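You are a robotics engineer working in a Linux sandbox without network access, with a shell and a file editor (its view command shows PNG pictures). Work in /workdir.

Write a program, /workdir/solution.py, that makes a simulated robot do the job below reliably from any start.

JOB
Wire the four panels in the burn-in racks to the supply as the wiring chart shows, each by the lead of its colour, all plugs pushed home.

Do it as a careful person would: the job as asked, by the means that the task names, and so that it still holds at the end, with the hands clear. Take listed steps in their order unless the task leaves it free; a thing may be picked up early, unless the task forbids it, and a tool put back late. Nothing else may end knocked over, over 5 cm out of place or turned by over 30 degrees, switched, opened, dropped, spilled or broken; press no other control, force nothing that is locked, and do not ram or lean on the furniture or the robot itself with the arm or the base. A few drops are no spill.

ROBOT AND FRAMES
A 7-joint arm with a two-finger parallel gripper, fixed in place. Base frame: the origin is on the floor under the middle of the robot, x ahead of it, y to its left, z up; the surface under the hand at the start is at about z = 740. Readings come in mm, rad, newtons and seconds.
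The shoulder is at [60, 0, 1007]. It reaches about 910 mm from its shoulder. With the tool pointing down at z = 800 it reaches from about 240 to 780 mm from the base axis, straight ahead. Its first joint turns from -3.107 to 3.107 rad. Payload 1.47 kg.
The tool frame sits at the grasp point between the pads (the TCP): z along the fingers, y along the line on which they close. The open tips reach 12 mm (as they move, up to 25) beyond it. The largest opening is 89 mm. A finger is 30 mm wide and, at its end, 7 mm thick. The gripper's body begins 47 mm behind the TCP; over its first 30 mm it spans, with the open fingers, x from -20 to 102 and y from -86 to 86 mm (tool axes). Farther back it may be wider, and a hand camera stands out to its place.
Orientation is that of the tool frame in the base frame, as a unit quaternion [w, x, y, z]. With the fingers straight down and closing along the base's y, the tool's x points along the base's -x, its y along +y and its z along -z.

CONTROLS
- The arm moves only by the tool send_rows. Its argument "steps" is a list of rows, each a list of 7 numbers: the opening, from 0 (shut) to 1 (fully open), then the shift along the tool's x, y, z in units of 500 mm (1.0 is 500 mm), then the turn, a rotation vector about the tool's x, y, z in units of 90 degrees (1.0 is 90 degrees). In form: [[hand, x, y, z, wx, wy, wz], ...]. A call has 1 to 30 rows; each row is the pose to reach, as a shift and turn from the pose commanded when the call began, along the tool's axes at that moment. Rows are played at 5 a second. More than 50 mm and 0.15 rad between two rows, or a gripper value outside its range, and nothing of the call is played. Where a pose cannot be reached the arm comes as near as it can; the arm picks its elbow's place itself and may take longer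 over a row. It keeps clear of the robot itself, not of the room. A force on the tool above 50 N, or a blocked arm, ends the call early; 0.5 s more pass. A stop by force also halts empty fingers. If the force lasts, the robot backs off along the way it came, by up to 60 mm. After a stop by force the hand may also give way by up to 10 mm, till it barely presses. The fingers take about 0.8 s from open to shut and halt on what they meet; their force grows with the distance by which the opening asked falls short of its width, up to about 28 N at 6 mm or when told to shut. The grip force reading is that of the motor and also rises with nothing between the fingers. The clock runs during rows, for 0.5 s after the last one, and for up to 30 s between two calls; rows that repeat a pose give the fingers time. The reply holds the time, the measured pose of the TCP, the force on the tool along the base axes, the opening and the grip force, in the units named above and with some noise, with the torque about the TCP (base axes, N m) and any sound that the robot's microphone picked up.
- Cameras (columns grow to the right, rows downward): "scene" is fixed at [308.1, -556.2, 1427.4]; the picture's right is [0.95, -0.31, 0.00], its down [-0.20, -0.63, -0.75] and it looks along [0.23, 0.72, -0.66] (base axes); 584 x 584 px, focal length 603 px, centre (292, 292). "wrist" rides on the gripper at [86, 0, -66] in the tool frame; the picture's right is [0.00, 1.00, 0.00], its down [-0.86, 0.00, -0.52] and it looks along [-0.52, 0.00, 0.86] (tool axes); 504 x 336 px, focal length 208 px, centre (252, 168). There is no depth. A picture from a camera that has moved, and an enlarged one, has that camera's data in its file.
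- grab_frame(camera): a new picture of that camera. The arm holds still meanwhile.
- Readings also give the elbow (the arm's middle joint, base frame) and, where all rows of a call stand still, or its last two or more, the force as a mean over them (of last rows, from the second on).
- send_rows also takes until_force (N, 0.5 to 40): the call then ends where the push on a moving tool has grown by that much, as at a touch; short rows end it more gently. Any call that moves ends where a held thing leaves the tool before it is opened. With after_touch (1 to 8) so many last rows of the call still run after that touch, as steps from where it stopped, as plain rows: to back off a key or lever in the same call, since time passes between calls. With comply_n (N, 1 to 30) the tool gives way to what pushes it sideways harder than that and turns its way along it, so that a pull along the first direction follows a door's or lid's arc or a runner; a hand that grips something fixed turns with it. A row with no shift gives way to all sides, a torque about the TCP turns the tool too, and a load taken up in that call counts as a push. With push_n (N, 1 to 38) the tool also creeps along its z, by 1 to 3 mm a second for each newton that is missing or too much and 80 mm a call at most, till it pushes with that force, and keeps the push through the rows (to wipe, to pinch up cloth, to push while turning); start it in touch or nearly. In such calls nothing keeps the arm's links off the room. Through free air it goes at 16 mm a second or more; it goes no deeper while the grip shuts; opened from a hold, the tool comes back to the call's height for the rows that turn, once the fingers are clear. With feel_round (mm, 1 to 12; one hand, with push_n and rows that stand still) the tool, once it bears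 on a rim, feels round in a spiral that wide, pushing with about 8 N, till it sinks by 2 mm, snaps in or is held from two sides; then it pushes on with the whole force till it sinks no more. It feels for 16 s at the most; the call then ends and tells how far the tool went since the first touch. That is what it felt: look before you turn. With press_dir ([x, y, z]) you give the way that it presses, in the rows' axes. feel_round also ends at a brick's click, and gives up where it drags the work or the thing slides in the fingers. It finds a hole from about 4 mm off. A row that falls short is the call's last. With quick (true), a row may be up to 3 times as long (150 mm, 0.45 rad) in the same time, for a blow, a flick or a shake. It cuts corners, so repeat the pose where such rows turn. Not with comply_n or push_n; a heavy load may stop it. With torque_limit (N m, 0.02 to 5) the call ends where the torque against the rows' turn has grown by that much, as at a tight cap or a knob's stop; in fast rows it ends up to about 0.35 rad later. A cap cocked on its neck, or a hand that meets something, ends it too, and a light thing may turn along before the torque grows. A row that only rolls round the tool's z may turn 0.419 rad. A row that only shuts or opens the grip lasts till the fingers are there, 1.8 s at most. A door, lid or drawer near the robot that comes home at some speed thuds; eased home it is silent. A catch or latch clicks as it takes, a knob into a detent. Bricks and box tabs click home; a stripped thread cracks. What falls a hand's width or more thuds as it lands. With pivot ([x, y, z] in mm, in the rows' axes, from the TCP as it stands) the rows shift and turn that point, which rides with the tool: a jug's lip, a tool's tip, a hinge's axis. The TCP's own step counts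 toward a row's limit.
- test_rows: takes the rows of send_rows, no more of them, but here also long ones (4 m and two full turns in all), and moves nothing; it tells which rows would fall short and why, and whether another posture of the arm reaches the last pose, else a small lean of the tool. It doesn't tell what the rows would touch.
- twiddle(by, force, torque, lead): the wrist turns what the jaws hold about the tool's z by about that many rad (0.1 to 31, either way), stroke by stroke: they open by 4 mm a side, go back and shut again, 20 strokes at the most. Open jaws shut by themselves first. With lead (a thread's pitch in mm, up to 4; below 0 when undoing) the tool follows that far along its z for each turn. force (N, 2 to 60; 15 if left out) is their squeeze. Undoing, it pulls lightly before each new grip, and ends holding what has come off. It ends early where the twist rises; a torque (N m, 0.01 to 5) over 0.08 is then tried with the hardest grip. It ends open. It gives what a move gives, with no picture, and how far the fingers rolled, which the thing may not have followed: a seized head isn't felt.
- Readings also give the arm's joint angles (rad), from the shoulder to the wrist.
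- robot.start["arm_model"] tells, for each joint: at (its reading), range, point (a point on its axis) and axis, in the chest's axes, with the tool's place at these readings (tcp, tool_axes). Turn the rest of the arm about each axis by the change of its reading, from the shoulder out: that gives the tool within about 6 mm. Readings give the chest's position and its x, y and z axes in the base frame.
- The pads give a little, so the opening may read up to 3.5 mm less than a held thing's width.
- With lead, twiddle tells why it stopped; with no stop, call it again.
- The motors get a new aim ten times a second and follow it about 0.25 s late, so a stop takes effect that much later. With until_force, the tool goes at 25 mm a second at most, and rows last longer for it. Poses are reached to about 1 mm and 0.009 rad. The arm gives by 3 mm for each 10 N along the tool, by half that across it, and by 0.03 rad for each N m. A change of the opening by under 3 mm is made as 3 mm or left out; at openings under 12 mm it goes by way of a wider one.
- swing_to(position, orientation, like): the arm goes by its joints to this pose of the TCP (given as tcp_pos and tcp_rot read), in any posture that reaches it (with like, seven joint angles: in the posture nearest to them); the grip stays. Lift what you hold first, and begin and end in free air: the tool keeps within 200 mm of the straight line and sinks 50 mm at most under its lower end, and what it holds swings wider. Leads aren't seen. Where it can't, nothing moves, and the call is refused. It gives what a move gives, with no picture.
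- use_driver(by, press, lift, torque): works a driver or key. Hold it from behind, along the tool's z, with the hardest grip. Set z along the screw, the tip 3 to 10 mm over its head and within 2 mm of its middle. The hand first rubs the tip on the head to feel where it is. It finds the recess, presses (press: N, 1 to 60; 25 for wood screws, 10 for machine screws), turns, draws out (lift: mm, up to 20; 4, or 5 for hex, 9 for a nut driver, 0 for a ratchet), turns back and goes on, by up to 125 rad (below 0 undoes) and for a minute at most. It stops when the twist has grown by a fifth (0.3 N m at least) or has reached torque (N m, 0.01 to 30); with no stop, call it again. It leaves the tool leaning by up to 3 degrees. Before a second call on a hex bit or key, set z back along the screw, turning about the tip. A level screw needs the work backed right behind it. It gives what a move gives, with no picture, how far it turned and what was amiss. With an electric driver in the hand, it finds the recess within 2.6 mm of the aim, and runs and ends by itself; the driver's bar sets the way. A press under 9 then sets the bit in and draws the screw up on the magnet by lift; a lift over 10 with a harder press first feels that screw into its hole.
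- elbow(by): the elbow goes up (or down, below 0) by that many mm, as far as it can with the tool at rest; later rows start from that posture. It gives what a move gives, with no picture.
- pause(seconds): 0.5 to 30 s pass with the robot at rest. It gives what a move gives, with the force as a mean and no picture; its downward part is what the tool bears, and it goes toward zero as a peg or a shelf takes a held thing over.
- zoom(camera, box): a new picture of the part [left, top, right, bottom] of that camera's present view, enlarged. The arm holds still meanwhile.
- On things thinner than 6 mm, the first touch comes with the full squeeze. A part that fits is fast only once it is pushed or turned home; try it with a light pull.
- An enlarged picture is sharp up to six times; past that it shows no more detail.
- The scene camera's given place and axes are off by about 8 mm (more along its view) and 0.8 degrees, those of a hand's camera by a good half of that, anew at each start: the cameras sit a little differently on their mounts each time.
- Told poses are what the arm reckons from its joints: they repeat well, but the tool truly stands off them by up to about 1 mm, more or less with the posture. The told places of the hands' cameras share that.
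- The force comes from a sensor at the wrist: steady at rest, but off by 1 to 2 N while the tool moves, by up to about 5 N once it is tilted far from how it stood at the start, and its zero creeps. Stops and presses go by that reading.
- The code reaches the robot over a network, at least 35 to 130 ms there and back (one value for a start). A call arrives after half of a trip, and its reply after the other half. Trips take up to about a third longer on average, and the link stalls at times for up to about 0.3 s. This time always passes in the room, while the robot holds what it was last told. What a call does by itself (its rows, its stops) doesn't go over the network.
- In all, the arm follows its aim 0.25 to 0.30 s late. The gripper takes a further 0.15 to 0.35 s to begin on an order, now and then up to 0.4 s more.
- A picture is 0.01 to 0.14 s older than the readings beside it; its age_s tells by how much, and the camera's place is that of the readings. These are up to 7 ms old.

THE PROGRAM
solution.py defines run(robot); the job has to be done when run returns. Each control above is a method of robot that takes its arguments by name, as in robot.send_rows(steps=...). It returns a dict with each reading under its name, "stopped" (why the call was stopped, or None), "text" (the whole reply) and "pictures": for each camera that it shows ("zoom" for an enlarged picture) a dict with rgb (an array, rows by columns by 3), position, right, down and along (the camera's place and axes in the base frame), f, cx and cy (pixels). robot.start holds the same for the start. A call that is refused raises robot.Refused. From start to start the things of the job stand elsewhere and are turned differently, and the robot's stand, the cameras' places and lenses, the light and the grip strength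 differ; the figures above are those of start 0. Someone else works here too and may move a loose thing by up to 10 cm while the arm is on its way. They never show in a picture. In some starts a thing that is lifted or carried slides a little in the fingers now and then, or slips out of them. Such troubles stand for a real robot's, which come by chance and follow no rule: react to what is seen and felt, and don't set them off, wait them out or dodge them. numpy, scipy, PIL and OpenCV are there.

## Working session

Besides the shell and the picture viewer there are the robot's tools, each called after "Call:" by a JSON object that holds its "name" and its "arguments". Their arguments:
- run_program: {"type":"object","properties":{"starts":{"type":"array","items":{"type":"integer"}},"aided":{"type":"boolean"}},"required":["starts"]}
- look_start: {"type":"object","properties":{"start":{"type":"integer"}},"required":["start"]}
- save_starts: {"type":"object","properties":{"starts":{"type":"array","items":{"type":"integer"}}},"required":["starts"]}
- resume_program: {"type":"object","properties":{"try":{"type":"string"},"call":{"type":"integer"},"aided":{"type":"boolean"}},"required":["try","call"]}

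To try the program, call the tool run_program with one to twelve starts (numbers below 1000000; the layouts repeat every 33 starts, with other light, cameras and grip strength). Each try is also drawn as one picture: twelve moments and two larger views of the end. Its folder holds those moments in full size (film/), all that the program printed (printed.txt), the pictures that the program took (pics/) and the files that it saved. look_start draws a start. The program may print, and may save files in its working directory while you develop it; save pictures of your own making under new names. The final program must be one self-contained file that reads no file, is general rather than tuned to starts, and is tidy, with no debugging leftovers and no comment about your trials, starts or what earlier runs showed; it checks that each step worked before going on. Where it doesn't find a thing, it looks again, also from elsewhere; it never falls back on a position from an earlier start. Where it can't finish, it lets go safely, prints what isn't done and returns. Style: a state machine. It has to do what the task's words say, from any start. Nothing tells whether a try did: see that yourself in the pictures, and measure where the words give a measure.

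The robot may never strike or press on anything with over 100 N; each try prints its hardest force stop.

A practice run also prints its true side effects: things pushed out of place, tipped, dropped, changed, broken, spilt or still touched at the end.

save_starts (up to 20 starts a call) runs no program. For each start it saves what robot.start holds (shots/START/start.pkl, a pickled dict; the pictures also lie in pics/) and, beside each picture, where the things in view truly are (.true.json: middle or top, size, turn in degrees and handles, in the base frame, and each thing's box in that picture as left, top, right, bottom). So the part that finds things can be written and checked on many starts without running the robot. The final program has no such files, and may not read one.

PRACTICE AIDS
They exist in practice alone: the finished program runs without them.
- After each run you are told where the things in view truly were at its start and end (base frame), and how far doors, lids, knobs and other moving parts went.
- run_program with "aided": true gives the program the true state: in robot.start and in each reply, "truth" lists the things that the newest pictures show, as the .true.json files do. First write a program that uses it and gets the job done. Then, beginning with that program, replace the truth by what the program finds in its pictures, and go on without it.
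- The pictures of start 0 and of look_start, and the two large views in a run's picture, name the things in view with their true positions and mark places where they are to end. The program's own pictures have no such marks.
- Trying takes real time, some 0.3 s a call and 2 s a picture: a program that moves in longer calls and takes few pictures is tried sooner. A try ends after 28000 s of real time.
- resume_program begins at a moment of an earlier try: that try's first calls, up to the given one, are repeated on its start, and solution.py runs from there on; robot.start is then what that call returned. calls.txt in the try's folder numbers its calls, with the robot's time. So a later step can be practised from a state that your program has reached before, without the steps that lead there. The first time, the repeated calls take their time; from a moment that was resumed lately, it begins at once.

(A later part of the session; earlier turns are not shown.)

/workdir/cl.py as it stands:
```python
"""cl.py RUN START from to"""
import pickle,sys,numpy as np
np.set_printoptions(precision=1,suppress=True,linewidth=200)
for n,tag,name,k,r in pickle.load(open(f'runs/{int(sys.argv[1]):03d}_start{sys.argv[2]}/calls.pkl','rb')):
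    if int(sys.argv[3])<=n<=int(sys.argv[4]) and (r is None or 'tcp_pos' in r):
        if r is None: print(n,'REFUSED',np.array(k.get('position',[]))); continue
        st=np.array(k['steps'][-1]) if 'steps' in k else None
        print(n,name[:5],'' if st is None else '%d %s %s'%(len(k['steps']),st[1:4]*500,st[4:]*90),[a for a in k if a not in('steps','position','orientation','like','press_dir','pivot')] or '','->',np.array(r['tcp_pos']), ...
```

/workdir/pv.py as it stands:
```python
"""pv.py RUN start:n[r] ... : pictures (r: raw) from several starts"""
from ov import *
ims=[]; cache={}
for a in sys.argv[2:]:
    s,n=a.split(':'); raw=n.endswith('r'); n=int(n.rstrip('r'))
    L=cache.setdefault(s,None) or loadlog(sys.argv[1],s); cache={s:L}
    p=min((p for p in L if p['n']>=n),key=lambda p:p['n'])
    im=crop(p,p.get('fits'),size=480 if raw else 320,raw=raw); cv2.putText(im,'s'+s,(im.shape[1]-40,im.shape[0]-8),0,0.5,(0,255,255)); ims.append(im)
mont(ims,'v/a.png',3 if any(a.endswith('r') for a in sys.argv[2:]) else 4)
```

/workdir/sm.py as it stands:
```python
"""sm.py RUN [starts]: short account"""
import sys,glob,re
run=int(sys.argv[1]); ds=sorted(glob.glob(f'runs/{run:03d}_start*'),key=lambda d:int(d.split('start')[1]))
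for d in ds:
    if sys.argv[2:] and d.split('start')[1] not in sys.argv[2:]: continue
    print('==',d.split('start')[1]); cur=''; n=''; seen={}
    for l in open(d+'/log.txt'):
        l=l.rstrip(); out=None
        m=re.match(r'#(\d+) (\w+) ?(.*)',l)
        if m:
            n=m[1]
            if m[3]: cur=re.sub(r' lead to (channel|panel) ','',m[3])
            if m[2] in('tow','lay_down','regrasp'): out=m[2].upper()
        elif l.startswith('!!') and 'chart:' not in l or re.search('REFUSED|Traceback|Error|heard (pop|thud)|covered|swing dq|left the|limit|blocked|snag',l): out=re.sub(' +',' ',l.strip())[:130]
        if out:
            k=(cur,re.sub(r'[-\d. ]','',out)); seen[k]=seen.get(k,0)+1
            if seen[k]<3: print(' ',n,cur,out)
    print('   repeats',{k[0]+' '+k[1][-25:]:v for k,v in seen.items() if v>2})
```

Call:
{"name": "run_program", "arguments": {"starts": [100,102,103,104,105,107,109,113,114,115,116,117], "aided": true}}

```text
start 100: the program ran to its end; ended at 698 s after 516 calls; force stops 0; side effects: none; picture: runs/039_start100/film.png
truly, at the start (base frame, mm): red test lead middle [425.0, 108.0, 742.0]; flat red plug middle [464.0, -150.0, 746.0], turned -97.0 degrees; round red plug middle [386.0, 368.0, 746.0], turned 10.0 degrees; yellow test lead middle [495.0, 115.0, 742.0]; flat yellow plug middle [495.0, 376.0, 746.0], turned -136.0 degrees; round yellow plug middle [495.0, -147.0, 746.0], turned 1.0 degrees; blue test lead middle [558.0, -59.0, 742.0]; flat blue plug middle [498.0, -312.0, 746.0], turned -102.0 degrees; round blue plug middle [623.0, 195.0, 746.0], turned -12.0 degrees; white test lead middle [557.0, 95.0, 743.0]; flat white plug middle [567.0, 356.0, 746.0], turned -131.0 degrees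; round white plug middle [554.0, -167.0, 746.0], turned -22.0 degrees
truly, at the end (base frame, mm): red test lead middle [564.0, -108.0, 786.0]; flat red plug middle [685.0, -175.0, 789.0], turned 89.0 degrees; round red plug middle [642.0, 8.0, 780.0], turned -79.0 degrees; yellow test lead middle [603.0, 258.0, 788.0]; flat yellow plug middle [685.0, 435.0, 789.0], turned 91.0 degrees; round yellow plug middle [642.0, 56.0, 780.0], turned 100.0 degrees; blue test lead middle [594.0, -87.0, 784.0]; flat blue plug middle [685.0, -257.0, 789.0], turned 89.0 degrees; round blue plug middle [642.0, 104.0, 780.0], turned -89.0 degrees; white test lead middle [569.0, 255.0, 783.0]; flat white plug middle [686.0, 354.0, 790.0], turned 90.0 degrees; round white plug middle [642.0, 152.0, 780.0], turned -85.0 degrees
done 8 fails [0, 1, 1, 0, 0, 1, 0, 1] calls 516 clock 698.1 cpu 38

start 102: the program ran to its end; ended at 1274 s after 971 calls; force stops 0; side effects: none; picture: runs/039_start102/film.png
truly, at the start (base frame, mm): red test lead middle [438.0, 209.0, 742.0]; flat red plug middle [437.0, -52.0, 746.0], turned -94.0 degrees; round red plug middle [439.0, 471.0, 746.0], turned 3.0 degrees; yellow test lead middle [447.0, 118.0, 743.0]; flat yellow plug middle [395.0, 370.0, 746.0], turned -75.0 degrees; round yellow plug middle [466.0, -143.0, 746.0], turned 5.0 degrees; blue test lead middle [550.0, 79.0, 742.0]; flat blue plug middle [522.0, -180.0, 746.0], turned -113.0 degrees; round blue plug middle [578.0, 339.0, 746.0], turned -35.0 degrees; white test lead middle [568.0, 326.0, 742.0]; flat white plug middle [515.0, 581.0, 746.0], turned -95.0 degrees; round white plug middle [622.0, 69.0, 746.0], turned 14.0 degrees
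truly, at the end (base frame, mm): red test lead middle [589.0, 55.0, 792.0]; flat red plug middle [685.0, -75.0, 789.0], turned 90.0 degrees; round red plug middle [642.0, 108.0, 780.0], turned 87.0 degrees; yellow test lead middle [601.0, 352.0, 789.0]; flat yellow plug middle [682.0, 535.0, 792.0], turned 90.0 degrees; round yellow plug middle [642.0, 156.0, 780.0], turned 98.0 degrees; blue test lead middle [594.0, 7.0, 794.0]; flat blue plug middle [685.0, -157.0, 789.0], turned 90.0 degrees; round blue plug middle [642.0, 204.0, 780.0], turned -75.0 degrees; white test lead middle [598.0, 361.0, 781.0]; flat white plug middle [686.0, 453.0, 790.0], turned 90.0 degrees; round white plug middle [642.0, 252.0, 780.0], turned -91.0 degrees
done 8 fails [0, 0, 1, 1, 1, 6, 0, 1] calls 971 clock 1274.2 cpu 64

start 103: the program ran to its end; ended at 594 s after 440 calls; force stops 0; side effects: none; picture: runs/039_start103/film.png
truly, at the start (base frame, mm): red test lead middle [494.0, -10.0, 743.0]; flat red plug middle [543.0, -266.0, 746.0], turned 102.0 degrees; round red plug middle [454.0, 247.0, 746.0], turned 0.0 degrees; yellow test lead middle [479.0, 66.0, 742.0]; flat yellow plug middle [494.0, 326.0, 746.0], turned -115.0 degrees; round yellow plug middle [471.0, -195.0, 746.0], turned -1.0 degrees; blue test lead middle [520.0, 163.0, 744.0]; flat blue plug middle [550.0, -95.0, 747.0], turned 12.0 degrees; round blue plug middle [517.0, 425.0, 746.0], turned -179.0 degrees; white test lead middle [575.0, 216.0, 742.0]; flat white plug middle [565.0, 476.0, 746.0], turned -116.0 degrees; round white plug middle [585.0, -46.0, 746.0], turned 4.0 degrees
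truly, at the end (base frame, mm): red test lead middle [590.0, 17.0, 793.0]; flat red plug middle [685.0, -124.0, 789.0], turned 90.0 degrees; round red plug middle [642.0, 59.0, 780.0], turned -89.0 degrees; yellow test lead middle [601.0, 296.0, 802.0]; flat yellow plug middle [686.0, 485.0, 789.0], turned 91.0 degrees; round yellow plug middle [642.0, 106.0, 780.0], turned 98.0 degrees; blue test lead middle [598.0, -21.0, 794.0]; flat blue plug middle [685.0, -206.0, 789.0], turned 89.0 degrees; round blue plug middle [642.0, 154.0, 780.0], turned 90.0 degrees; white test lead middle [593.0, 264.0, 785.0]; flat white plug middle [685.0, 404.0, 789.0], turned 91.0 degrees; round white plug middle [642.0, 202.0, 780.0], turned 89.0 degrees
done 8 fails [0, 0, 0, 0, 0, 1, 0, 0] calls 440 clock 594.0 cpu 31

start 104: the program ran to its end; ended at 487 s after 380 calls; force stops 0; side effects: none; picture: runs/039_start104/film.png
truly, at the start (base frame, mm): red test lead middle [560.0, 0.0, 742.0]; flat red plug middle [601.0, -254.0, 746.0], turned -89.0 degrees; round red plug middle [496.0, 252.0, 746.0], turned 11.0 degrees; yellow test lead middle [506.0, 132.0, 742.0]; flat yellow plug middle [467.0, 389.0, 746.0], turned -116.0 degrees; round yellow plug middle [551.0, -125.0, 746.0], turned 6.0 degrees; blue test lead middle [583.0, 19.0, 744.0]; flat blue plug middle [485.0, -215.0, 746.0], turned 151.0 degrees; round blue plug middle [625.0, 266.0, 746.0], turned 7.0 degrees; white test lead middle [584.0, 189.0, 742.0]; flat white plug middle [558.0, 448.0, 746.0], turned -96.0 degrees; round white plug middle [611.0, -71.0, 746.0], turned 8.0 degrees
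truly, at the end (base frame, mm): red test lead middle [650.0, 34.0, 801.0]; flat red plug middle [735.0, -124.0, 789.0], turned 89.0 degrees; round red plug middle [692.0, 58.0, 780.0], turned -87.0 degrees; yellow test lead middle [654.0, 288.0, 804.0]; flat yellow plug middle [736.0, 485.0, 789.0], turned 88.0 degrees; round yellow plug middle [692.0, 106.0, 780.0], turned 97.0 degrees; blue test lead middle [655.0, -14.0, 801.0]; flat blue plug middle [735.0, -206.0, 789.0], turned 89.0 degrees; round blue plug middle [692.0, 154.0, 780.0], turned 82.0 degrees; white test lead middle [633.0, 260.0, 795.0]; flat white plug middle [735.0, 403.0, 789.0], turned 90.0 degrees; round white plug middle [692.0, 202.0, 780.0], turned 94.0 degrees
done 8 fails [0, 0, 0, 0, 0, 0, 0, 0] calls 380 clock 487.2 cpu 28

start 105: the program ran to its end; ended at 544 s after 405 calls; force stops 0; side effects: none; picture: runs/039_start105/film.png
truly, at the start (base frame, mm): red test lead middle [442.0, 45.0, 742.0]; flat red plug middle [486.0, -212.0, 746.0], turned -96.0 degrees; round red plug middle [398.0, 304.0, 746.0], turned 11.0 degrees; yellow test lead middle [465.0, 211.0, 742.0]; flat yellow plug middle [427.0, 469.0, 746.0], turned -135.0 degrees; round yellow plug middle [504.0, -48.0, 746.0], turned 10.0 degrees; blue test lead middle [533.0, 98.0, 742.0]; flat blue plug middle [538.0, -163.0, 746.0], turned -152.0 degrees; round blue plug middle [523.0, 360.0, 746.0], turned 5.0 degrees; white test lead middle [559.0, 248.0, 742.0]; flat white plug middle [515.0, 505.0, 746.0], turned -92.0 degrees; round white plug middle [603.0, -11.0, 746.0], turned 12.0 degrees
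truly, at the end (base frame, mm): red test lead middle [565.0, -61.0, 799.0]; flat red plug middle [685.0, -125.0, 789.0], turned 89.0 degrees; round red plug middle [642.0, 58.0, 780.0], turned -75.0 degrees; yellow test lead middle [605.0, 300.0, 791.0]; flat yellow plug middle [685.0, 485.0, 789.0], turned 90.0 degrees; round yellow plug middle [642.0, 106.0, 780.0], turned 96.0 degrees; blue test lead middle [603.0, -13.0, 788.0]; flat blue plug middle [685.0, -207.0, 789.0], turned 89.0 degrees; round blue plug middle [642.0, 154.0, 780.0], turned -69.0 degrees; white test lead middle [588.0, 258.0, 782.0]; flat white plug middle [685.0, 403.0, 789.0], turned 90.0 degrees; round white plug middle [642.0, 202.0, 780.0], turned 94.0 degrees
done 8 fails [0, 0, 0, 0, 0, 0, 0, 0] calls 405 clock 543.5 cpu 28

start 107: the program ran to its end; ended at 931 s after 678 calls; force stops 0; side effects: none; picture: runs/039_start107/film.png
truly, at the start (base frame, mm): red test lead middle [461.0, 91.0, 742.0]; flat red plug middle [478.0, -169.0, 746.0], turned -102.0 degrees; round red plug middle [443.0, 353.0, 746.0], turned 6.0 degrees; yellow test lead middle [555.0, 288.0, 743.0]; flat yellow plug middle [497.0, 541.0, 746.0], turned -76.0 degrees; round yellow plug middle [614.0, 33.0, 746.0], turned 13.0 degrees; blue test lead middle [563.0, 44.0, 743.0]; flat blue plug middle [542.0, -216.0, 746.0], turned -116.0 degrees; round blue plug middle [585.0, 305.0, 746.0], turned -1.0 degrees; white test lead middle [559.0, 172.0, 743.0]; flat white plug middle [565.0, 431.0, 746.0], turned -122.0 degrees; round white plug middle [563.0, -89.0, 746.0], turned -14.0 degrees
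truly, at the end (base frame, mm): red test lead middle [579.0, 6.0, 804.0]; flat red plug middle [685.0, -125.0, 789.0], turned 90.0 degrees; round red plug middle [642.0, 58.0, 780.0], turned -84.0 degrees; yellow test lead middle [612.0, 293.0, 804.0]; flat yellow plug middle [685.0, 485.0, 789.0], turned 91.0 degrees; round yellow plug middle [642.0, 106.0, 780.0], turned 105.0 degrees; blue test lead middle [597.0, -29.0, 790.0]; flat blue plug middle [685.0, -207.0, 789.0], turned 90.0 degrees; round blue plug middle [642.0, 154.0, 779.0], turned -63.0 degrees; white test lead middle [589.0, 247.0, 791.0]; flat white plug middle [684.0, 403.0, 790.0], turned 92.0 degrees; round white plug middle [642.0, 201.0, 780.0], turned 87.0 degrees
done 8 fails [4, 0, 4, 0, 0, 1, 0, 1] calls 678 clock 931.0 cpu 53

start 109: the program ran to its end; ended at 664 s after 499 calls; force stops 0; side effects: none; picture: runs/039_start109/film.png
truly, at the start (base frame, mm): red test lead middle [434.0, 170.0, 742.0]; flat red plug middle [451.0, -90.0, 746.0], turned -102.0 degrees; round red plug middle [416.0, 432.0, 746.0], turned 6.0 degrees; yellow test lead middle [532.0, 227.0, 744.0]; flat yellow plug middle [483.0, 483.0, 746.0], turned -127.0 degrees; round yellow plug middle [581.0, -29.0, 746.0], turned -4.0 degrees; blue test lead middle [559.0, 47.0, 742.0]; flat blue plug middle [534.0, -211.0, 746.0], turned -104.0 degrees; round blue plug middle [582.0, 307.0, 746.0], turned -4.0 degrees; white test lead middle [536.0, 162.0, 743.0]; flat white plug middle [538.0, 422.0, 746.0], turned -60.0 degrees; round white plug middle [556.0, -94.0, 746.0], turned -7.0 degrees
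truly, at the end (base frame, mm): red test lead middle [570.0, -68.0, 769.0]; flat red plug middle [685.0, -125.0, 789.0], turned 90.0 degrees; round red plug middle [642.0, 58.0, 780.0], turned -86.0 degrees; yellow test lead middle [602.0, 305.0, 787.0]; flat yellow plug middle [685.0, 485.0, 789.0], turned 90.0 degrees; round yellow plug middle [642.0, 106.0, 780.0], turned 110.0 degrees; blue test lead middle [628.0, -52.0, 790.0]; flat blue plug middle [686.0, -206.0, 789.0], turned -90.0 degrees; round blue plug middle [642.0, 153.0, 780.0], turned -76.0 degrees; white test lead middle [565.0, 321.0, 784.0]; flat white plug middle [685.0, 403.0, 789.0], turned 90.0 degrees; round white plug middle [642.0, 202.0, 780.0], turned -11.0 degrees
done 8 fails [0, 0, 0, 0, 0, 0, 1, 0] calls 499 clock 663.6 cpu 35

start 113: the program ran to its end; ended at 931 s after 644 calls; force stops 0; side effects: none; picture: runs/039_start113/film.png
truly, at the start (base frame, mm): red test lead middle [549.0, 11.0, 744.0]; flat red plug middle [537.0, -247.0, 746.0], turned -90.0 degrees; round red plug middle [587.0, 265.0, 746.0], turned 168.0 degrees; yellow test lead middle [573.0, 269.0, 743.0]; flat yellow plug middle [533.0, 526.0, 746.0], turned -149.0 degrees; round yellow plug middle [594.0, 13.0, 746.0], turned -14.0 degrees; blue test lead middle [511.0, 56.0, 742.0]; flat blue plug middle [495.0, -204.0, 746.0], turned -128.0 degrees; round blue plug middle [526.0, 318.0, 746.0], turned -2.0 degrees; white test lead middle [537.0, 159.0, 742.0]; flat white plug middle [533.0, 420.0, 746.0], turned -96.0 degrees; round white plug middle [542.0, -103.0, 746.0], turned 4.0 degrees
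truly, at the end (base frame, mm): red test lead middle [599.0, -7.0, 795.0]; flat red plug middle [685.0, -124.0, 789.0], turned 90.0 degrees; round red plug middle [642.0, 58.0, 780.0], turned 90.0 degrees; yellow test lead middle [614.0, 301.0, 791.0]; flat yellow plug middle [685.0, 485.0, 789.0], turned -89.0 degrees; round yellow plug middle [642.0, 106.0, 780.0], turned 96.0 degrees; blue test lead middle [593.0, -25.0, 792.0]; flat blue plug middle [685.0, -207.0, 789.0], turned 90.0 degrees; round blue plug middle [642.0, 154.0, 780.0], turned -81.0 degrees; white test lead middle [603.0, 253.0, 784.0]; flat white plug middle [685.0, 403.0, 789.0], turned 90.0 degrees; round white plug middle [642.0, 202.0, 780.0], turned 82.0 degrees
done 8 fails [0, 0, 0, 6, 0, 0, 0, 1] calls 644 clock 931.3 cpu 49

start 114: the program ran to its end; ended at 538 s after 408 calls; force stops 0; side effects: none; picture: runs/039_start114/film.png
truly, at the start (base frame, mm): red test lead middle [417.0, 111.0, 742.0]; flat red plug middle [399.0, -149.0, 746.0], turned -110.0 degrees; round red plug middle [436.0, 373.0, 746.0], turned -2.0 degrees; yellow test lead middle [564.0, 165.0, 742.0]; flat yellow plug middle [509.0, 420.0, 746.0], turned -131.0 degrees; round yellow plug middle [618.0, -92.0, 746.0], turned 13.0 degrees; blue test lead middle [488.0, 85.0, 742.0]; flat blue plug middle [498.0, -175.0, 746.0], turned -124.0 degrees; round blue plug middle [477.0, 347.0, 746.0], turned 4.0 degrees; white test lead middle [530.0, 70.0, 742.0]; flat white plug middle [510.0, 330.0, 746.0], turned -115.0 degrees; round white plug middle [550.0, -191.0, 746.0], turned 6.0 degrees
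truly, at the end (base frame, mm): red test lead middle [564.0, -111.0, 797.0]; flat red plug middle [685.0, -175.0, 789.0], turned 89.0 degrees; round red plug middle [642.0, 8.0, 780.0], turned -89.0 degrees; yellow test lead middle [602.0, 256.0, 787.0]; flat yellow plug middle [685.0, 435.0, 789.0], turned 90.0 degrees; round yellow plug middle [642.0, 56.0, 780.0], turned 93.0 degrees; blue test lead middle [602.0, -67.0, 791.0]; flat blue plug middle [685.0, -257.0, 789.0], turned 89.0 degrees; round blue plug middle [642.0, 104.0, 780.0], turned -85.0 degrees; white test lead middle [582.0, 220.0, 781.0]; flat white plug middle [685.0, 353.0, 789.0], turned 90.0 degrees; round white plug middle [642.0, 152.0, 780.0], turned 91.0 degrees
done 8 fails [0, 0, 0, 0, 0, 0, 0, 1] calls 408 clock 537.5 cpu 28

start 115: the program ran to its end; ended at 730 s after 520 calls; force stops 1, the hardest at 50 N; side effects: none; picture: runs/039_start115/film.png
truly, at the start (base frame, mm): red test lead middle [467.0, 59.0, 742.0]; flat red plug middle [474.0, -202.0, 746.0], turned -104.0 degrees; round red plug middle [460.0, 321.0, 746.0], turned 3.0 degrees; yellow test lead middle [506.0, 167.0, 742.0]; flat yellow plug middle [510.0, 428.0, 746.0], turned -144.0 degrees; round yellow plug middle [503.0, -95.0, 746.0], turned 1.0 degrees; blue test lead middle [574.0, -3.0, 743.0]; flat blue plug middle [511.0, -255.0, 746.0], turned -160.0 degrees; round blue plug middle [631.0, 253.0, 746.0], turned -5.0 degrees; white test lead middle [574.0, 240.0, 742.0]; flat white plug middle [556.0, 500.0, 746.0], turned -110.0 degrees; round white plug middle [594.0, -21.0, 746.0], turned 4.0 degrees
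truly, at the end (base frame, mm): red test lead middle [569.0, -70.0, 785.0]; flat red plug middle [685.0, -125.0, 789.0], turned 90.0 degrees; round red plug middle [642.0, 58.0, 780.0], turned -84.0 degrees; yellow test lead middle [603.0, 305.0, 786.0]; flat yellow plug middle [685.0, 485.0, 789.0], turned 90.0 degrees; round yellow plug middle [642.0, 106.0, 780.0], turned 93.0 degrees; blue test lead middle [614.0, -14.0, 788.0]; flat blue plug middle [684.0, -207.0, 790.0], turned 91.0 degrees; round blue plug middle [642.0, 154.0, 780.0], turned 90.0 degrees; white test lead middle [590.0, 258.0, 782.0]; flat white plug middle [685.0, 403.0, 789.0], turned 90.0 degrees; round white plug middle [642.0, 202.0, 780.0], turned 92.0 degrees
done 8 fails [0, 3, 0, 0, 0, 1, 0, 0] calls 520 clock 730.2 cpu 41

start 116: the program ran to its end; ended at 618 s after 454 calls; force stops 0; side effects: none; picture: runs/039_start116/film.png
truly, at the start (base frame, mm): red test lead middle [418.0, 75.0, 742.0]; flat red plug middle [423.0, -186.0, 746.0], turned -105.0 degrees; round red plug middle [413.0, 337.0, 746.0], turned 3.0 degrees; yellow test lead middle [546.0, 254.0, 743.0]; flat yellow plug middle [507.0, 512.0, 746.0], turned -160.0 degrees; round yellow plug middle [583.0, -5.0, 746.0], turned 7.0 degrees; blue test lead middle [578.0, 34.0, 742.0]; flat blue plug middle [522.0, -220.0, 746.0], turned -114.0 degrees; round blue plug middle [635.0, 290.0, 746.0], turned -11.0 degrees; white test lead middle [554.0, 140.0, 743.0]; flat white plug middle [561.0, 398.0, 746.0], turned -178.0 degrees; round white plug middle [550.0, -122.0, 746.0], turned -18.0 degrees
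truly, at the end (base frame, mm): red test lead middle [569.0, -70.0, 785.0]; flat red plug middle [685.0, -125.0, 789.0], turned 89.0 degrees; round red plug middle [642.0, 58.0, 780.0], turned -86.0 degrees; yellow test lead middle [598.0, 309.0, 781.0]; flat yellow plug middle [685.0, 485.0, 789.0], turned 90.0 degrees; round yellow plug middle [642.0, 107.0, 780.0], turned 90.0 degrees; blue test lead middle [599.0, -33.0, 784.0]; flat blue plug middle [685.0, -207.0, 789.0], turned 89.0 degrees; round blue plug middle [642.0, 154.0, 780.0], turned -84.0 degrees; white test lead middle [580.0, 308.0, 775.0]; flat white plug middle [685.0, 403.0, 789.0], turned 90.0 degrees; round white plug middle [642.0, 202.0, 781.0], turned -41.0 degrees
done 8 fails [0, 0, 0, 0, 0, 1, 0, 1] calls 454 clock 617.9 cpu 33

start 117: the program ran to its end; ended at 575 s after 433 calls; force stops 1, the hardest at 50 N; side effects: none; picture: runs/039_start117/film.png
truly, at the start (base frame, mm): red test lead middle [483.0, 11.0, 743.0]; flat red plug middle [529.0, -245.0, 746.0], turned -82.0 degrees; round red plug middle [432.0, 268.0, 746.0], turned 12.0 degrees; yellow test lead middle [549.0, 241.0, 742.0]; flat yellow plug middle [517.0, 499.0, 746.0], turned -167.0 degrees; round yellow plug middle [581.0, -19.0, 746.0], turned 9.0 degrees; blue test lead middle [492.0, 82.0, 742.0]; flat blue plug middle [474.0, -170.0, 746.0], turned -112.0 degrees; round blue plug middle [506.0, 339.0, 746.0], turned -2.0 degrees; white test lead middle [520.0, 150.0, 743.0]; flat white plug middle [544.0, 409.0, 746.0], turned -91.0 degrees; round white plug middle [489.0, -108.0, 746.0], turned 1.0 degrees
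truly, at the end (base frame, mm): red test lead middle [580.0, -1.0, 788.0]; flat red plug middle [685.0, -124.0, 789.0], turned 90.0 degrees; round red plug middle [642.0, 58.0, 780.0], turned 70.0 degrees; yellow test lead middle [612.0, 312.0, 793.0]; flat yellow plug middle [685.0, 485.0, 789.0], turned 91.0 degrees; round yellow plug middle [642.0, 107.0, 779.0], turned 111.0 degrees; blue test lead middle [594.0, -27.0, 796.0]; flat blue plug middle [685.0, -207.0, 789.0], turned 90.0 degrees; round blue plug middle [642.0, 154.0, 779.0], turned -62.0 degrees; white test lead middle [597.0, 244.0, 785.0]; flat white plug middle [685.0, 403.0, 789.0], turned 91.0 degrees; round white plug middle [642.0, 201.0, 780.0], turned 105.0 degrees
done 8 fails [0, 0, 0, 0, 0, 0, 0, 1] calls 433 clock 574.5 cpu 30
```

```bash
cd /workdir; python sm.py 39 | grep -v "swing dq" | cut -c1-170; grep -n "out yellow lead to panel" -B3 runs/039_start102/log.txt | cut -c1-130
```

```text
== 100
  82 blue2 TOW
  164 white1 LAY_DOWN
  294 whiteB LAY_DOWN
  415 redC LAY_DOWN
   repeats {}
== 102
  121 white1 TOW
  203 red4 !! insert: the plug did not snap in; it stayed -5.4 mm short
  224 red4 LAY_DOWN
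  290 yellowA #324 heard None stopped in row 1: the arm was blocked (hand on something outside); the commanded pose is now the measured one [-4.
  290 yellowA !! insert: the plug did not snap in; it stayed -2.5 mm short
  334 yellowA #341 heard None stopped in row 1: the arm was blocked (hand on something outside); the commanded pose is now the measured one [-0.
  404 yellowA REGRASP
  470 whiteB !! insert: the plug did not snap in; it stayed 0.7 mm short
  507 whiteB LAY_DOWN
  536 redC LAY_DOWN
  618 whiteB !! insert: the plug did not snap in; it stayed 1.1 mm short
  654 whiteB LAY_DOWN
  673 whiteB TOW
  858 whiteB TOW
   repeats {'yellowA dposeisnowthemeasuredone[': 4, 'whiteB notsnapin;itstayedmmshort': 4, 'whiteB LAY_DOWN': 4}
== 103
  254 whiteB LAY_DOWN
   repeats {}
== 104
   repeats {}
== 105
   repeats {'redC #swingdq[][]': 3}
== 107
  51 yellow3 TOW
  51 yellow3 !! tow: there is no good place to draw the plug to
  104 yellow3 TOW
  163 yellow3 !! tow: the fingers missed the lead
  187 white1 !! grasp: the fingers closed to 0.0 mm
  261 yellow3 !! insert: the plug did not snap in; it stayed 10.1 mm short
  283 yellow3 LAY_DOWN
  302 white1 !! grasp: the fingers closed to 0.0 mm
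  356 white1 TOW
  356 white1 !! tow: the fingers missed the lead
  520 whiteB !! release: a lead holds the hand back
  596 redC LAY_DOWN
   repeats {'yellow3 TOW': 3, 'white1 rasp:thefingersclosedtomm': 3}
== 109
  309 blueD !! insert: the plug did not snap in; it stayed 4.2 mm short
  336 blueD LAY_DOWN
  424 redC !! inspect: the blue lead to panel D is not home
  448 blueD REGRASP
   repeats {}
== 113
  178 red4 TOW
  225 red4 LAY_DOWN
  240 red4 TOW
  266 red4 !! locate: the plug there is the lead's other end
  337 red4 covered
  554 redC LAY_DOWN
   repeats {'red4 TOW': 4, 'redC #swingdq[][]': 3}
== 114
  332 redC LAY_DOWN
   repeats {}
== 115
  82 blue2 TOW
  115 blue2 TOW
  343 whiteB LAY_DOWN
  423 blueD #435 heard snap stopped in row 1: the force on the tool passed its limit at 50 N (the readings are from after the stop); the comma
   repeats {'blue2 TOW': 3, 'redC #swingdq[][]': 3}
== 116
  245 whiteB LAY_DOWN
  368 redC LAY_DOWN
   repeats {}
== 117
  306 blueD #316 heard snap stopped in row 1: the force on the tool passed its limit at 50 N (the readings are from after the stop); the comma
  344 redC #345 heard thud the held thing left the tool; the commanded pose is now the measured one [-1.5, 0.6, -2.5]
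  344 redC !! carry: a move ended early: the held thing left the tool; the commanded pose is now the measured one
   repeats {'redC #swingdq[][]': 3}
130-      fit#410 flat 15.0 0.45 1.00 [ 0.4 -1.  -1.1] [-0.7  2.5  9.2]
131-      fit#410 flat 15.0 0.40 1.00 [ 4.9 -1.  -1.3] [-0.3  2.4  6.1]
132-      fit#410 flat 15.0 0.40 1.00 [ 8.9 -1.1 -0.7] [ 0.5 -0.4  7.5]
133:   out yellow lead to panel A -0.3536419958973054 [682.0, 534.0, 792.0]
--
291-      fit#947 flat 15.0 0.48 1.00 [-0.1 -2.9 -0.4] [-1.5  4.4  8.6]
292-      fit#947 flat 15.0 0.32 1.00 [ 3.7 -1.7 -0.3] [-5.4  2.2  0.7]
293-      fit#947 flat 15.0 0.32 1.00 [ 7.2 -0.9  0. ] [-5.7  2.  -2.6]
294:   out yellow lead to panel A 0.10829546647050911 [682.0, 535.0, 792.0]
```

```bash
cd /workdir; grep -v "fit#" runs/039_start102/log.txt | awk '/#203 insert|#19[0-9] carry/{p=1} p' | cut -c1-150 | head -90; python cl.py 39 102 288 345
```

```text
#198 carry 
#203 insert 
      press [ 5.3 -1.4  1.1] [-0.1  0.1  0.1] False
!! insert: the plug did not snap in; it stayed -5.4 mm short
#216 recover 
#224 lay_down 
   lay [460.  483.2 746. ] 87 3
#233 locate red lead to channel 4
   at [460.8 474.6 746. ] yaw 92 ([461.0, 472.0, 746.0], -171.0) 12.0 tilt 0
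#239 grasp 
      shut 12.0 tips 1.1
   width 12.0
#248 carry 
#253 insert 
      press [ 1.6 -1.5  1.8] [-0.1  0.1  0.1] True
#265 release 
#267 locate yellow lead to panel A
   at [387.1 374.  746. ] yaw 110 ([388.0, 371.0, 746.0], -95.0) 15.0 tilt 45
#274 grasp 
      shut 15.1 tips 1.2
   width 14.9
#283 carry 
      block -0.5
#290 insert 
      press [-1.5  0.5  0.5] [ 0.   0.1 -0. ] False
      #310 ['out of reach, approached as far as the arm can: row 3 (row 3: the arm is stretched; short by 0.0 mm and 0.0 ra', 'the  [0.5 1.4 0.1 0.6 0
      felt [-0.6  0.2  1.3] [-0.3  0.1  0.1] []
      #324 heard None stopped in row 1: the arm was blocked (hand on something outside); the commanded pose is now the measured one [-4.3, -3.6, 2.6]
      press2 [ 1.6 -0.5  2.2] [-0.4  2.4  2. ] False
!! insert: the plug did not snap in; it stayed -2.5 mm short
#334 recover 
      #341 heard None stopped in row 1: the arm was blocked (hand on something outside); the commanded pose is now the measured one [-0.9, -2.5, -6.7]
      #347 heard None stopped in row 1: the arm was blocked (hand on something outside); the commanded pose is now the measured one [-1.1, -1.8, -6.4]
      #351 ['out of reach, approached as far as the arm can: row 1 (row 1: the arm is stretched; short by 8.0 mm and 0.0 ra'] [0.5 1.5 0.1 0.4 0.7 1. 
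      #353 ['out of reach, approached as far as the arm can: row 1 (row 1: the arm is stretched; short by 7.0 mm and 0.0 ra'] [0.5 1.5 0.2 0.4 0.6 1. 
      #355 ['out of reach, approached as far as the arm can: row 1 (row 1: the arm is stretched; short by 7.0 mm and 0.0 ra'] [0.5 1.5 0.2 0.4 0.5 1. 
      #356 heard None stopped in row 1: the arm was blocked (hand on something outside); the commanded pose is now the measured one [2.1, 0.3, -6.3]
      #359 ['out of reach, approached as far as the arm can: row 1 (row 1: the arm is stretched; short by 8.0 mm and 0.0 ra'] [0.5 1.5 0.4 0.4 0.4 1. 
      #361 ['out of reach, approached as far as the arm can: row 1 (row 1: the arm is stretched; short by 4.0 mm and 0.0 ra'] [0.5 1.5 0.4 0.4 0.4 1. 
#366 locate blue lead to panel D
   at [ 522.7 -180.1  746. ] yaw -99 ([523.0, -180.0, 746.0], -178.0) 15.0 tilt 55
#375 grasp 
      shut 15.1 tips 1.0
   width 15.1
#384 carry 
      block -0.0
#391 insert 
      press [-1.4 -0.4 -0.2] [-0.1  0.  -0.1] True
#402 release 
#404 regrasp yellow lead to panel A
   out yellow lead to panel A -0.3536419958973054 [682.0, 534.0, 792.0]
      shut 16.3 tips 31.5
      press [-0.6  0.6 -0.4] [0.  0.1 0.2] False
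#425 release 
#427 locate white lead to panel B
#434 search white lead to panel B
#442 locate white lead to panel B
   at [525.8 482.8 747.5] yaw 82 ([526.0, 480.0, 747.0], -8.0) 12.0 tilt 55
#448 grasp 
      shut 12.0 tips 1.5
   width 12.0
#462 carry 
      block 0.2
#470 insert 
      press [-0.7  0.6 -1. ] [-0.3  0.2 -0.1] False
      felt [-0.8  0.6 -0.9] [ 0.2  0.7 -0.1] []
      press2 [-1.   0.7 -0.8] [ 0.   0.8 -0.3] False
!! insert: the plug did not snap in; it stayed 0.7 mm short
#499 recover 
#507 lay_down 
   lay [500.  574.1 746. ] 103 3
#516 locate red lead to panel C
   at [436.6 -42.2 746. ] yaw -88 ([436.0, -42.0, 746.0], -164.0) 15.0 tilt None
#527 grasp 
      shut 15.1 tips 1.0
   width 15.1
#536 lay_down 
   lay [ 480.  -210.2  746. ] -107 3
#544 locate red lead to panel C
   at [ 482.6 -197.9  746. ] yaw -102 ([483.0, -197.0, 746.0], 152.0) 15.0 tilt 65
#554 grasp 
      shut 14.9 tips 1.5
   width 14.9
#568 carry 
      block 0.1
#576 insert 
      press [-0.4 -0.  -0.4] [0.1 0.1 0.1] True
#587 release 
#589 locate white lead to panel B
   at [499.  572.4 747.5] yaw 112 ([500.0, 569.0, 747.0], 22.0) 12.0 tilt 55
289 send_ 21 [  0.   0. 100.] [0. 0. 0.] ['until_force'] -> [685.1 515.7 813. ] [-0.5 -0.4 -0.9] 15.1  
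291 send_ 1 [ 1.6 -0.5  1.2] [0. 0. 0.]  -> [686.3 514.8 810.9] [-0.5  0.  -0.5] 15.1  
292 send_ 1 [1.2 0.3 1.6] [0. 0. 0.]  -> [685.3 515.2 809. ] [-0.4  0.1 -0.5] 15.1  
293 send_ 1 [ 1.4 -0.4  1.4] [0. 0. 0.]  -> [686.4 514.7 807. ] [-0.1  0.2 -0.6] 15.1  
294 send_ 1 [1.1 0.4 1.7] [0. 0. 0.]  -> [685.9 515.9 804.9] [-0.1  0.2 -0.4] 15.1  
295 send_ 1 [1.7 0.1 1.1] [0. 0. 0.]  -> [685.7 514.9 803.4] [0.5 0.  0.3] 15.1  
296 send_ 1 [ 1.2 -0.1  1.6] [0. 0. 0.]  -> [686.3 515.1 802.6] [-0.5 -0.8  1.3] 14.9  
297 send_ 1 [1.3 0.3 1.5] [0. 0. 0.]  -> [686.1 515.2 801.9] [-0.5 -1.2  2.8] 14.9  
298 send_ 1 [ 2.7 -0.   2.3] [0. 0. 0.]  -> [686.4 515.  801. ] [-2.  -3.1  5.7] 14.9  
299 send_ 1 [3.1 0.5 1.8] [0. 0. 0.]  -> [686.5 514.9 800.7] [-3.3 -3.   9.2] 14.9  
300 send_ 1 [3.1 1.  1.8] [0. 0. 0.]  -> [686.4 514.8 800.6] [-2.  -2.2 11.5] 14.9  
301 send_ 1 [2.9 0.5 2. ] [0. 0. 0.]  -> [686.1 514.7 800.3] [-2. -2. 14.] 14.9  
302 send_ 1 [2.9 0.5 2.1] [0. 0. 0.]  -> [685.6 514.4 798.7] [-1.7 -0.7 14.7] 14.9  
303 send_ 1 [2.5 0.4 2.4] [0. 0. 0.]  -> [685.6 514.3 798.7] [-2.6 -1.8 18.3] 14.9  
304 send_ 1 [2.8 0.7 2.1] [0. 0. 0.]  -> [685.6 514.2 798.6] [-7.1 -5.  23.1] 14.9  
305 send_ 1 [3.6 2.3 1.3] [0. 0. 0.]  -> [685.3 514.  798.3] [-1.6  0.3 23.4] 14.9  
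306 send_ 1 [2.3 0.4 2.7] [0. 0. 0.]  -> [685.2 514.  798.2] [-2.1 -1.3 26.8] 15.1  
307 send_ 1 [-24.1  -6.3 -19. ] [0. 0. 0.]  -> [685.7 514.6 798.7] [ 4.9  4.1 -0.4] 15.1  
308 send_ 1 [-1.8 -2.7  1.4] [0. 0. 0.]  -> [686.6 514.8 799.2] [-4.5 -3.9  2.1] 15.1  
309 send_ 1 [ 0.2  2.  -2.3] [0. 0. 0.]  -> [686.3 514.7 799.6] [ 0.   0.  -0.4] 15.1  
310 send_ 3 [0. 0. 0.] [0. 0. 0.] ['push_n', 'feel_round'] -> [686.4 513.8 798.3] [-7.2 -9.3 11.5] 14.9  
311 send_ 1 [0. 0. 0.] [0. 0. 0.]  -> [686.4 513.8 798.3] [-7.6 -9.4 12.3] 14.9  
312 send_ 1 [-1.6  3.6 -7.8] [0. 0. 0.]  -> [685.6 513.6 798.5] [9. 6. 1.] 14.9  
313 send_ 1 [-2.9 -4.8  1.6] [0. 0. 0.]  -> [686.4 513.9 798.7] [-3.7 -4.3  4.4] 14.9  
314 send_ 1 [-0.5  1.6 -3.2] [0. 0. 0.]  -> [686.1 513.9 798.7] [2.7 1.  0.7] 14.9  
315 send_ 1 [ 2.2 -1.1  2.8] [0. 0. 0.]  -> [686.2 513.8 798.6] [-0.1 -0.4  4.3] 14.9  
316 send_ 1 [ 2.5 -0.1  2.5] [0. 0. 0.]  -> [686.3 513.7 798.5] [-3.3 -3.1  8.6] 14.9  
317 send_ 1 [3.1 1.  1.8] [0. 0. 0.]  -> [686.4 513.6 798.2] [-3.2 -2.2 11.2] 14.9  
318 send_ 1 [2.9 1.  2. ] [0. 0. 0.]  -> [686.3 513.6 797.8] [-2.7 -1.8 13.4] 14.9  
319 send_ 1 [2.8 0.8 2.1] [0. 0. 0.]  -> [686.2 513.5 797.7] [-1.9 -0.6 16.3] 14.9  
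320 send_ 1 [2.5 0.5 2.4] [0. 0. 0.]  -> [686.2 513.4 797.6] [-3.3 -2.5 20.1] 14.9  
321 send_ 1 [3.  1.  1.9] [0. 0. 0.]  -> [686.2 513.3 797.5] [-3.8 -2.4 22.6] 14.9  
322 send_ 1 [3.  1.2 2. ] [0. 0. 0.]  -> [686.1 513.1 797.4] [-2.4 -1.9 25.6] 14.9  
323 send_ 1 [2.9 0.7 2.1] [0. 0. 0.]  -> [685.8 513.2 796.9] [-5.2 -3.2 28.5] 14.9  
324 send_ 1 [3.2 1.7 1.8] [0. 0. 0.]  -> [685.5 513.1 796.7] [-4.3 -3.6  2.6] 14.9  stopped in row 1: the arm was blocked (hand o
325 send_ 1 [3.3 1.4 1.5] [0. 0. 0.]  -> [685.3 513.  796.6] [-0.2  0.6  4.2] 15.1  
326 send_ 1 [ 2.3 -0.   2.6] [0. 0. 0.]  -> [685.3 512.9 796.6] [-3.9 -1.9  8.4] 15.1  
327 send_ 1 [2.9 1.3 2. ] [0. 0. 0.]  -> [685.3 512.9 796.5] [-4.6 -3.4 11.4] 15.1  
328 send_ 1 [3.2 1.5 1.6] [0. 0. 0.]  -> [685.2 512.5 796.5] [-2.1 -1.1 13.7] 15.1  
329 send_ 1 [2.7 0.7 2.2] [0. 0. 0.]  -> [685.2 512.4 796.4] [-4.5 -3.3 17.3] 15.1  
330 send_ 1 [3.2 1.5 1.6] [0. 0. 0.]  -> [685.1 512.3 796.3] [ 0.2 -0.2 18.2] 15.1  
331 send_ 1 [ 2.5 -0.2  2.4] [0. 0. 0.]  -> [685.1 512.2 796.2] [-3.3 -2.3 23.1] 15.1  
332 send_ 1 [3.  1.1 1.9] [0. 0. 0.]  -> [685.1 512.1 796.1] [-3.5 -1.7 25.3] 15.1  
333 send_ 1 [2.9 1.1 2. ] [0. 0. 0.]  -> [684.8 512.2 795.3] [-5.1 -3.8 29.3] 16.1  
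334 send_ 1 [-24.5  -7.7 -17.6] [0. 0. 0.]  -> [685.1 512.7 795.7] [-1.1 -0.7  1.8] 16.3  
335 send_ 1 [-3.6  0.1 -3.5] [0. 0. 0.]  -> [685.2 512.8 795.8] [ 6.4  5.2 -4.5] 16.3  
336 send_ 1 [-4.9 -2.5 -1.9] [0. 0. 0.]  -> [685.5 513.  796. ] [ -0.8  -1.3 -12.1] 16.3  
337 send_ 1 [-3.4 -0.  -3.6] [0. 0. 0.]  -> [685.5 513.  796.1] [  3.4   0.6 -13.5] 16.3  
338 send_ 1 [-3.9 -1.5 -3.1] [0. 0. 0.]  -> [685.5 513.1 796.1] [  4.8   2.4 -14.6] 16.3  
339 send_ 1 [-4.3 -2.  -2.7] [0. 0. 0.]  -> [686.  513.2 796.4] [  0.8  -0.7 -13.5] 16.3  
340 send_ 1 [-3.6 -0.6 -3.5] [0. 0. 0.]  -> [686.1 513.3 796.4] [  3.2   2.  -14.8] 16.1  
341 send_ 1 [-4.2 -1.4 -2.8] [0. 0. 0.]  -> [686.2 513.4 796.5] [-0.9 -2.5 -6.7] 16.1  stopped in row 1: the arm was blocked (hand o
342 send_ 1 [-3.1  0.1 -4. ] [0. 0. 0.]  -> [686.2 513.4 796.5] [  4.9   3.  -11.2] 16.1  
343 send_ 1 [-4.4 -1.9 -2.6] [0. 0. 0.]  -> [686.3 513.5 796.7] [  1.   -0.6 -12.9] 16.1  
344 send_ 1 [-3.5 -0.5 -3.5] [0. 0. 0.]  -> [686.3 513.5 796.7] [  4.2   2.7 -14.7] 16.1  
345 send_ 1 [-4.3 -1.7 -2.7] [0. 0. 0.]  -> [686.4 513.6 796.8] [  6.4   3.5 -15.5] 16.1  
```

```bash
cd /workdir; python pv.py 39 102:288r 102:290r 102:410r 102:947r 102:947 102:410
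```

```text
(no output)
```

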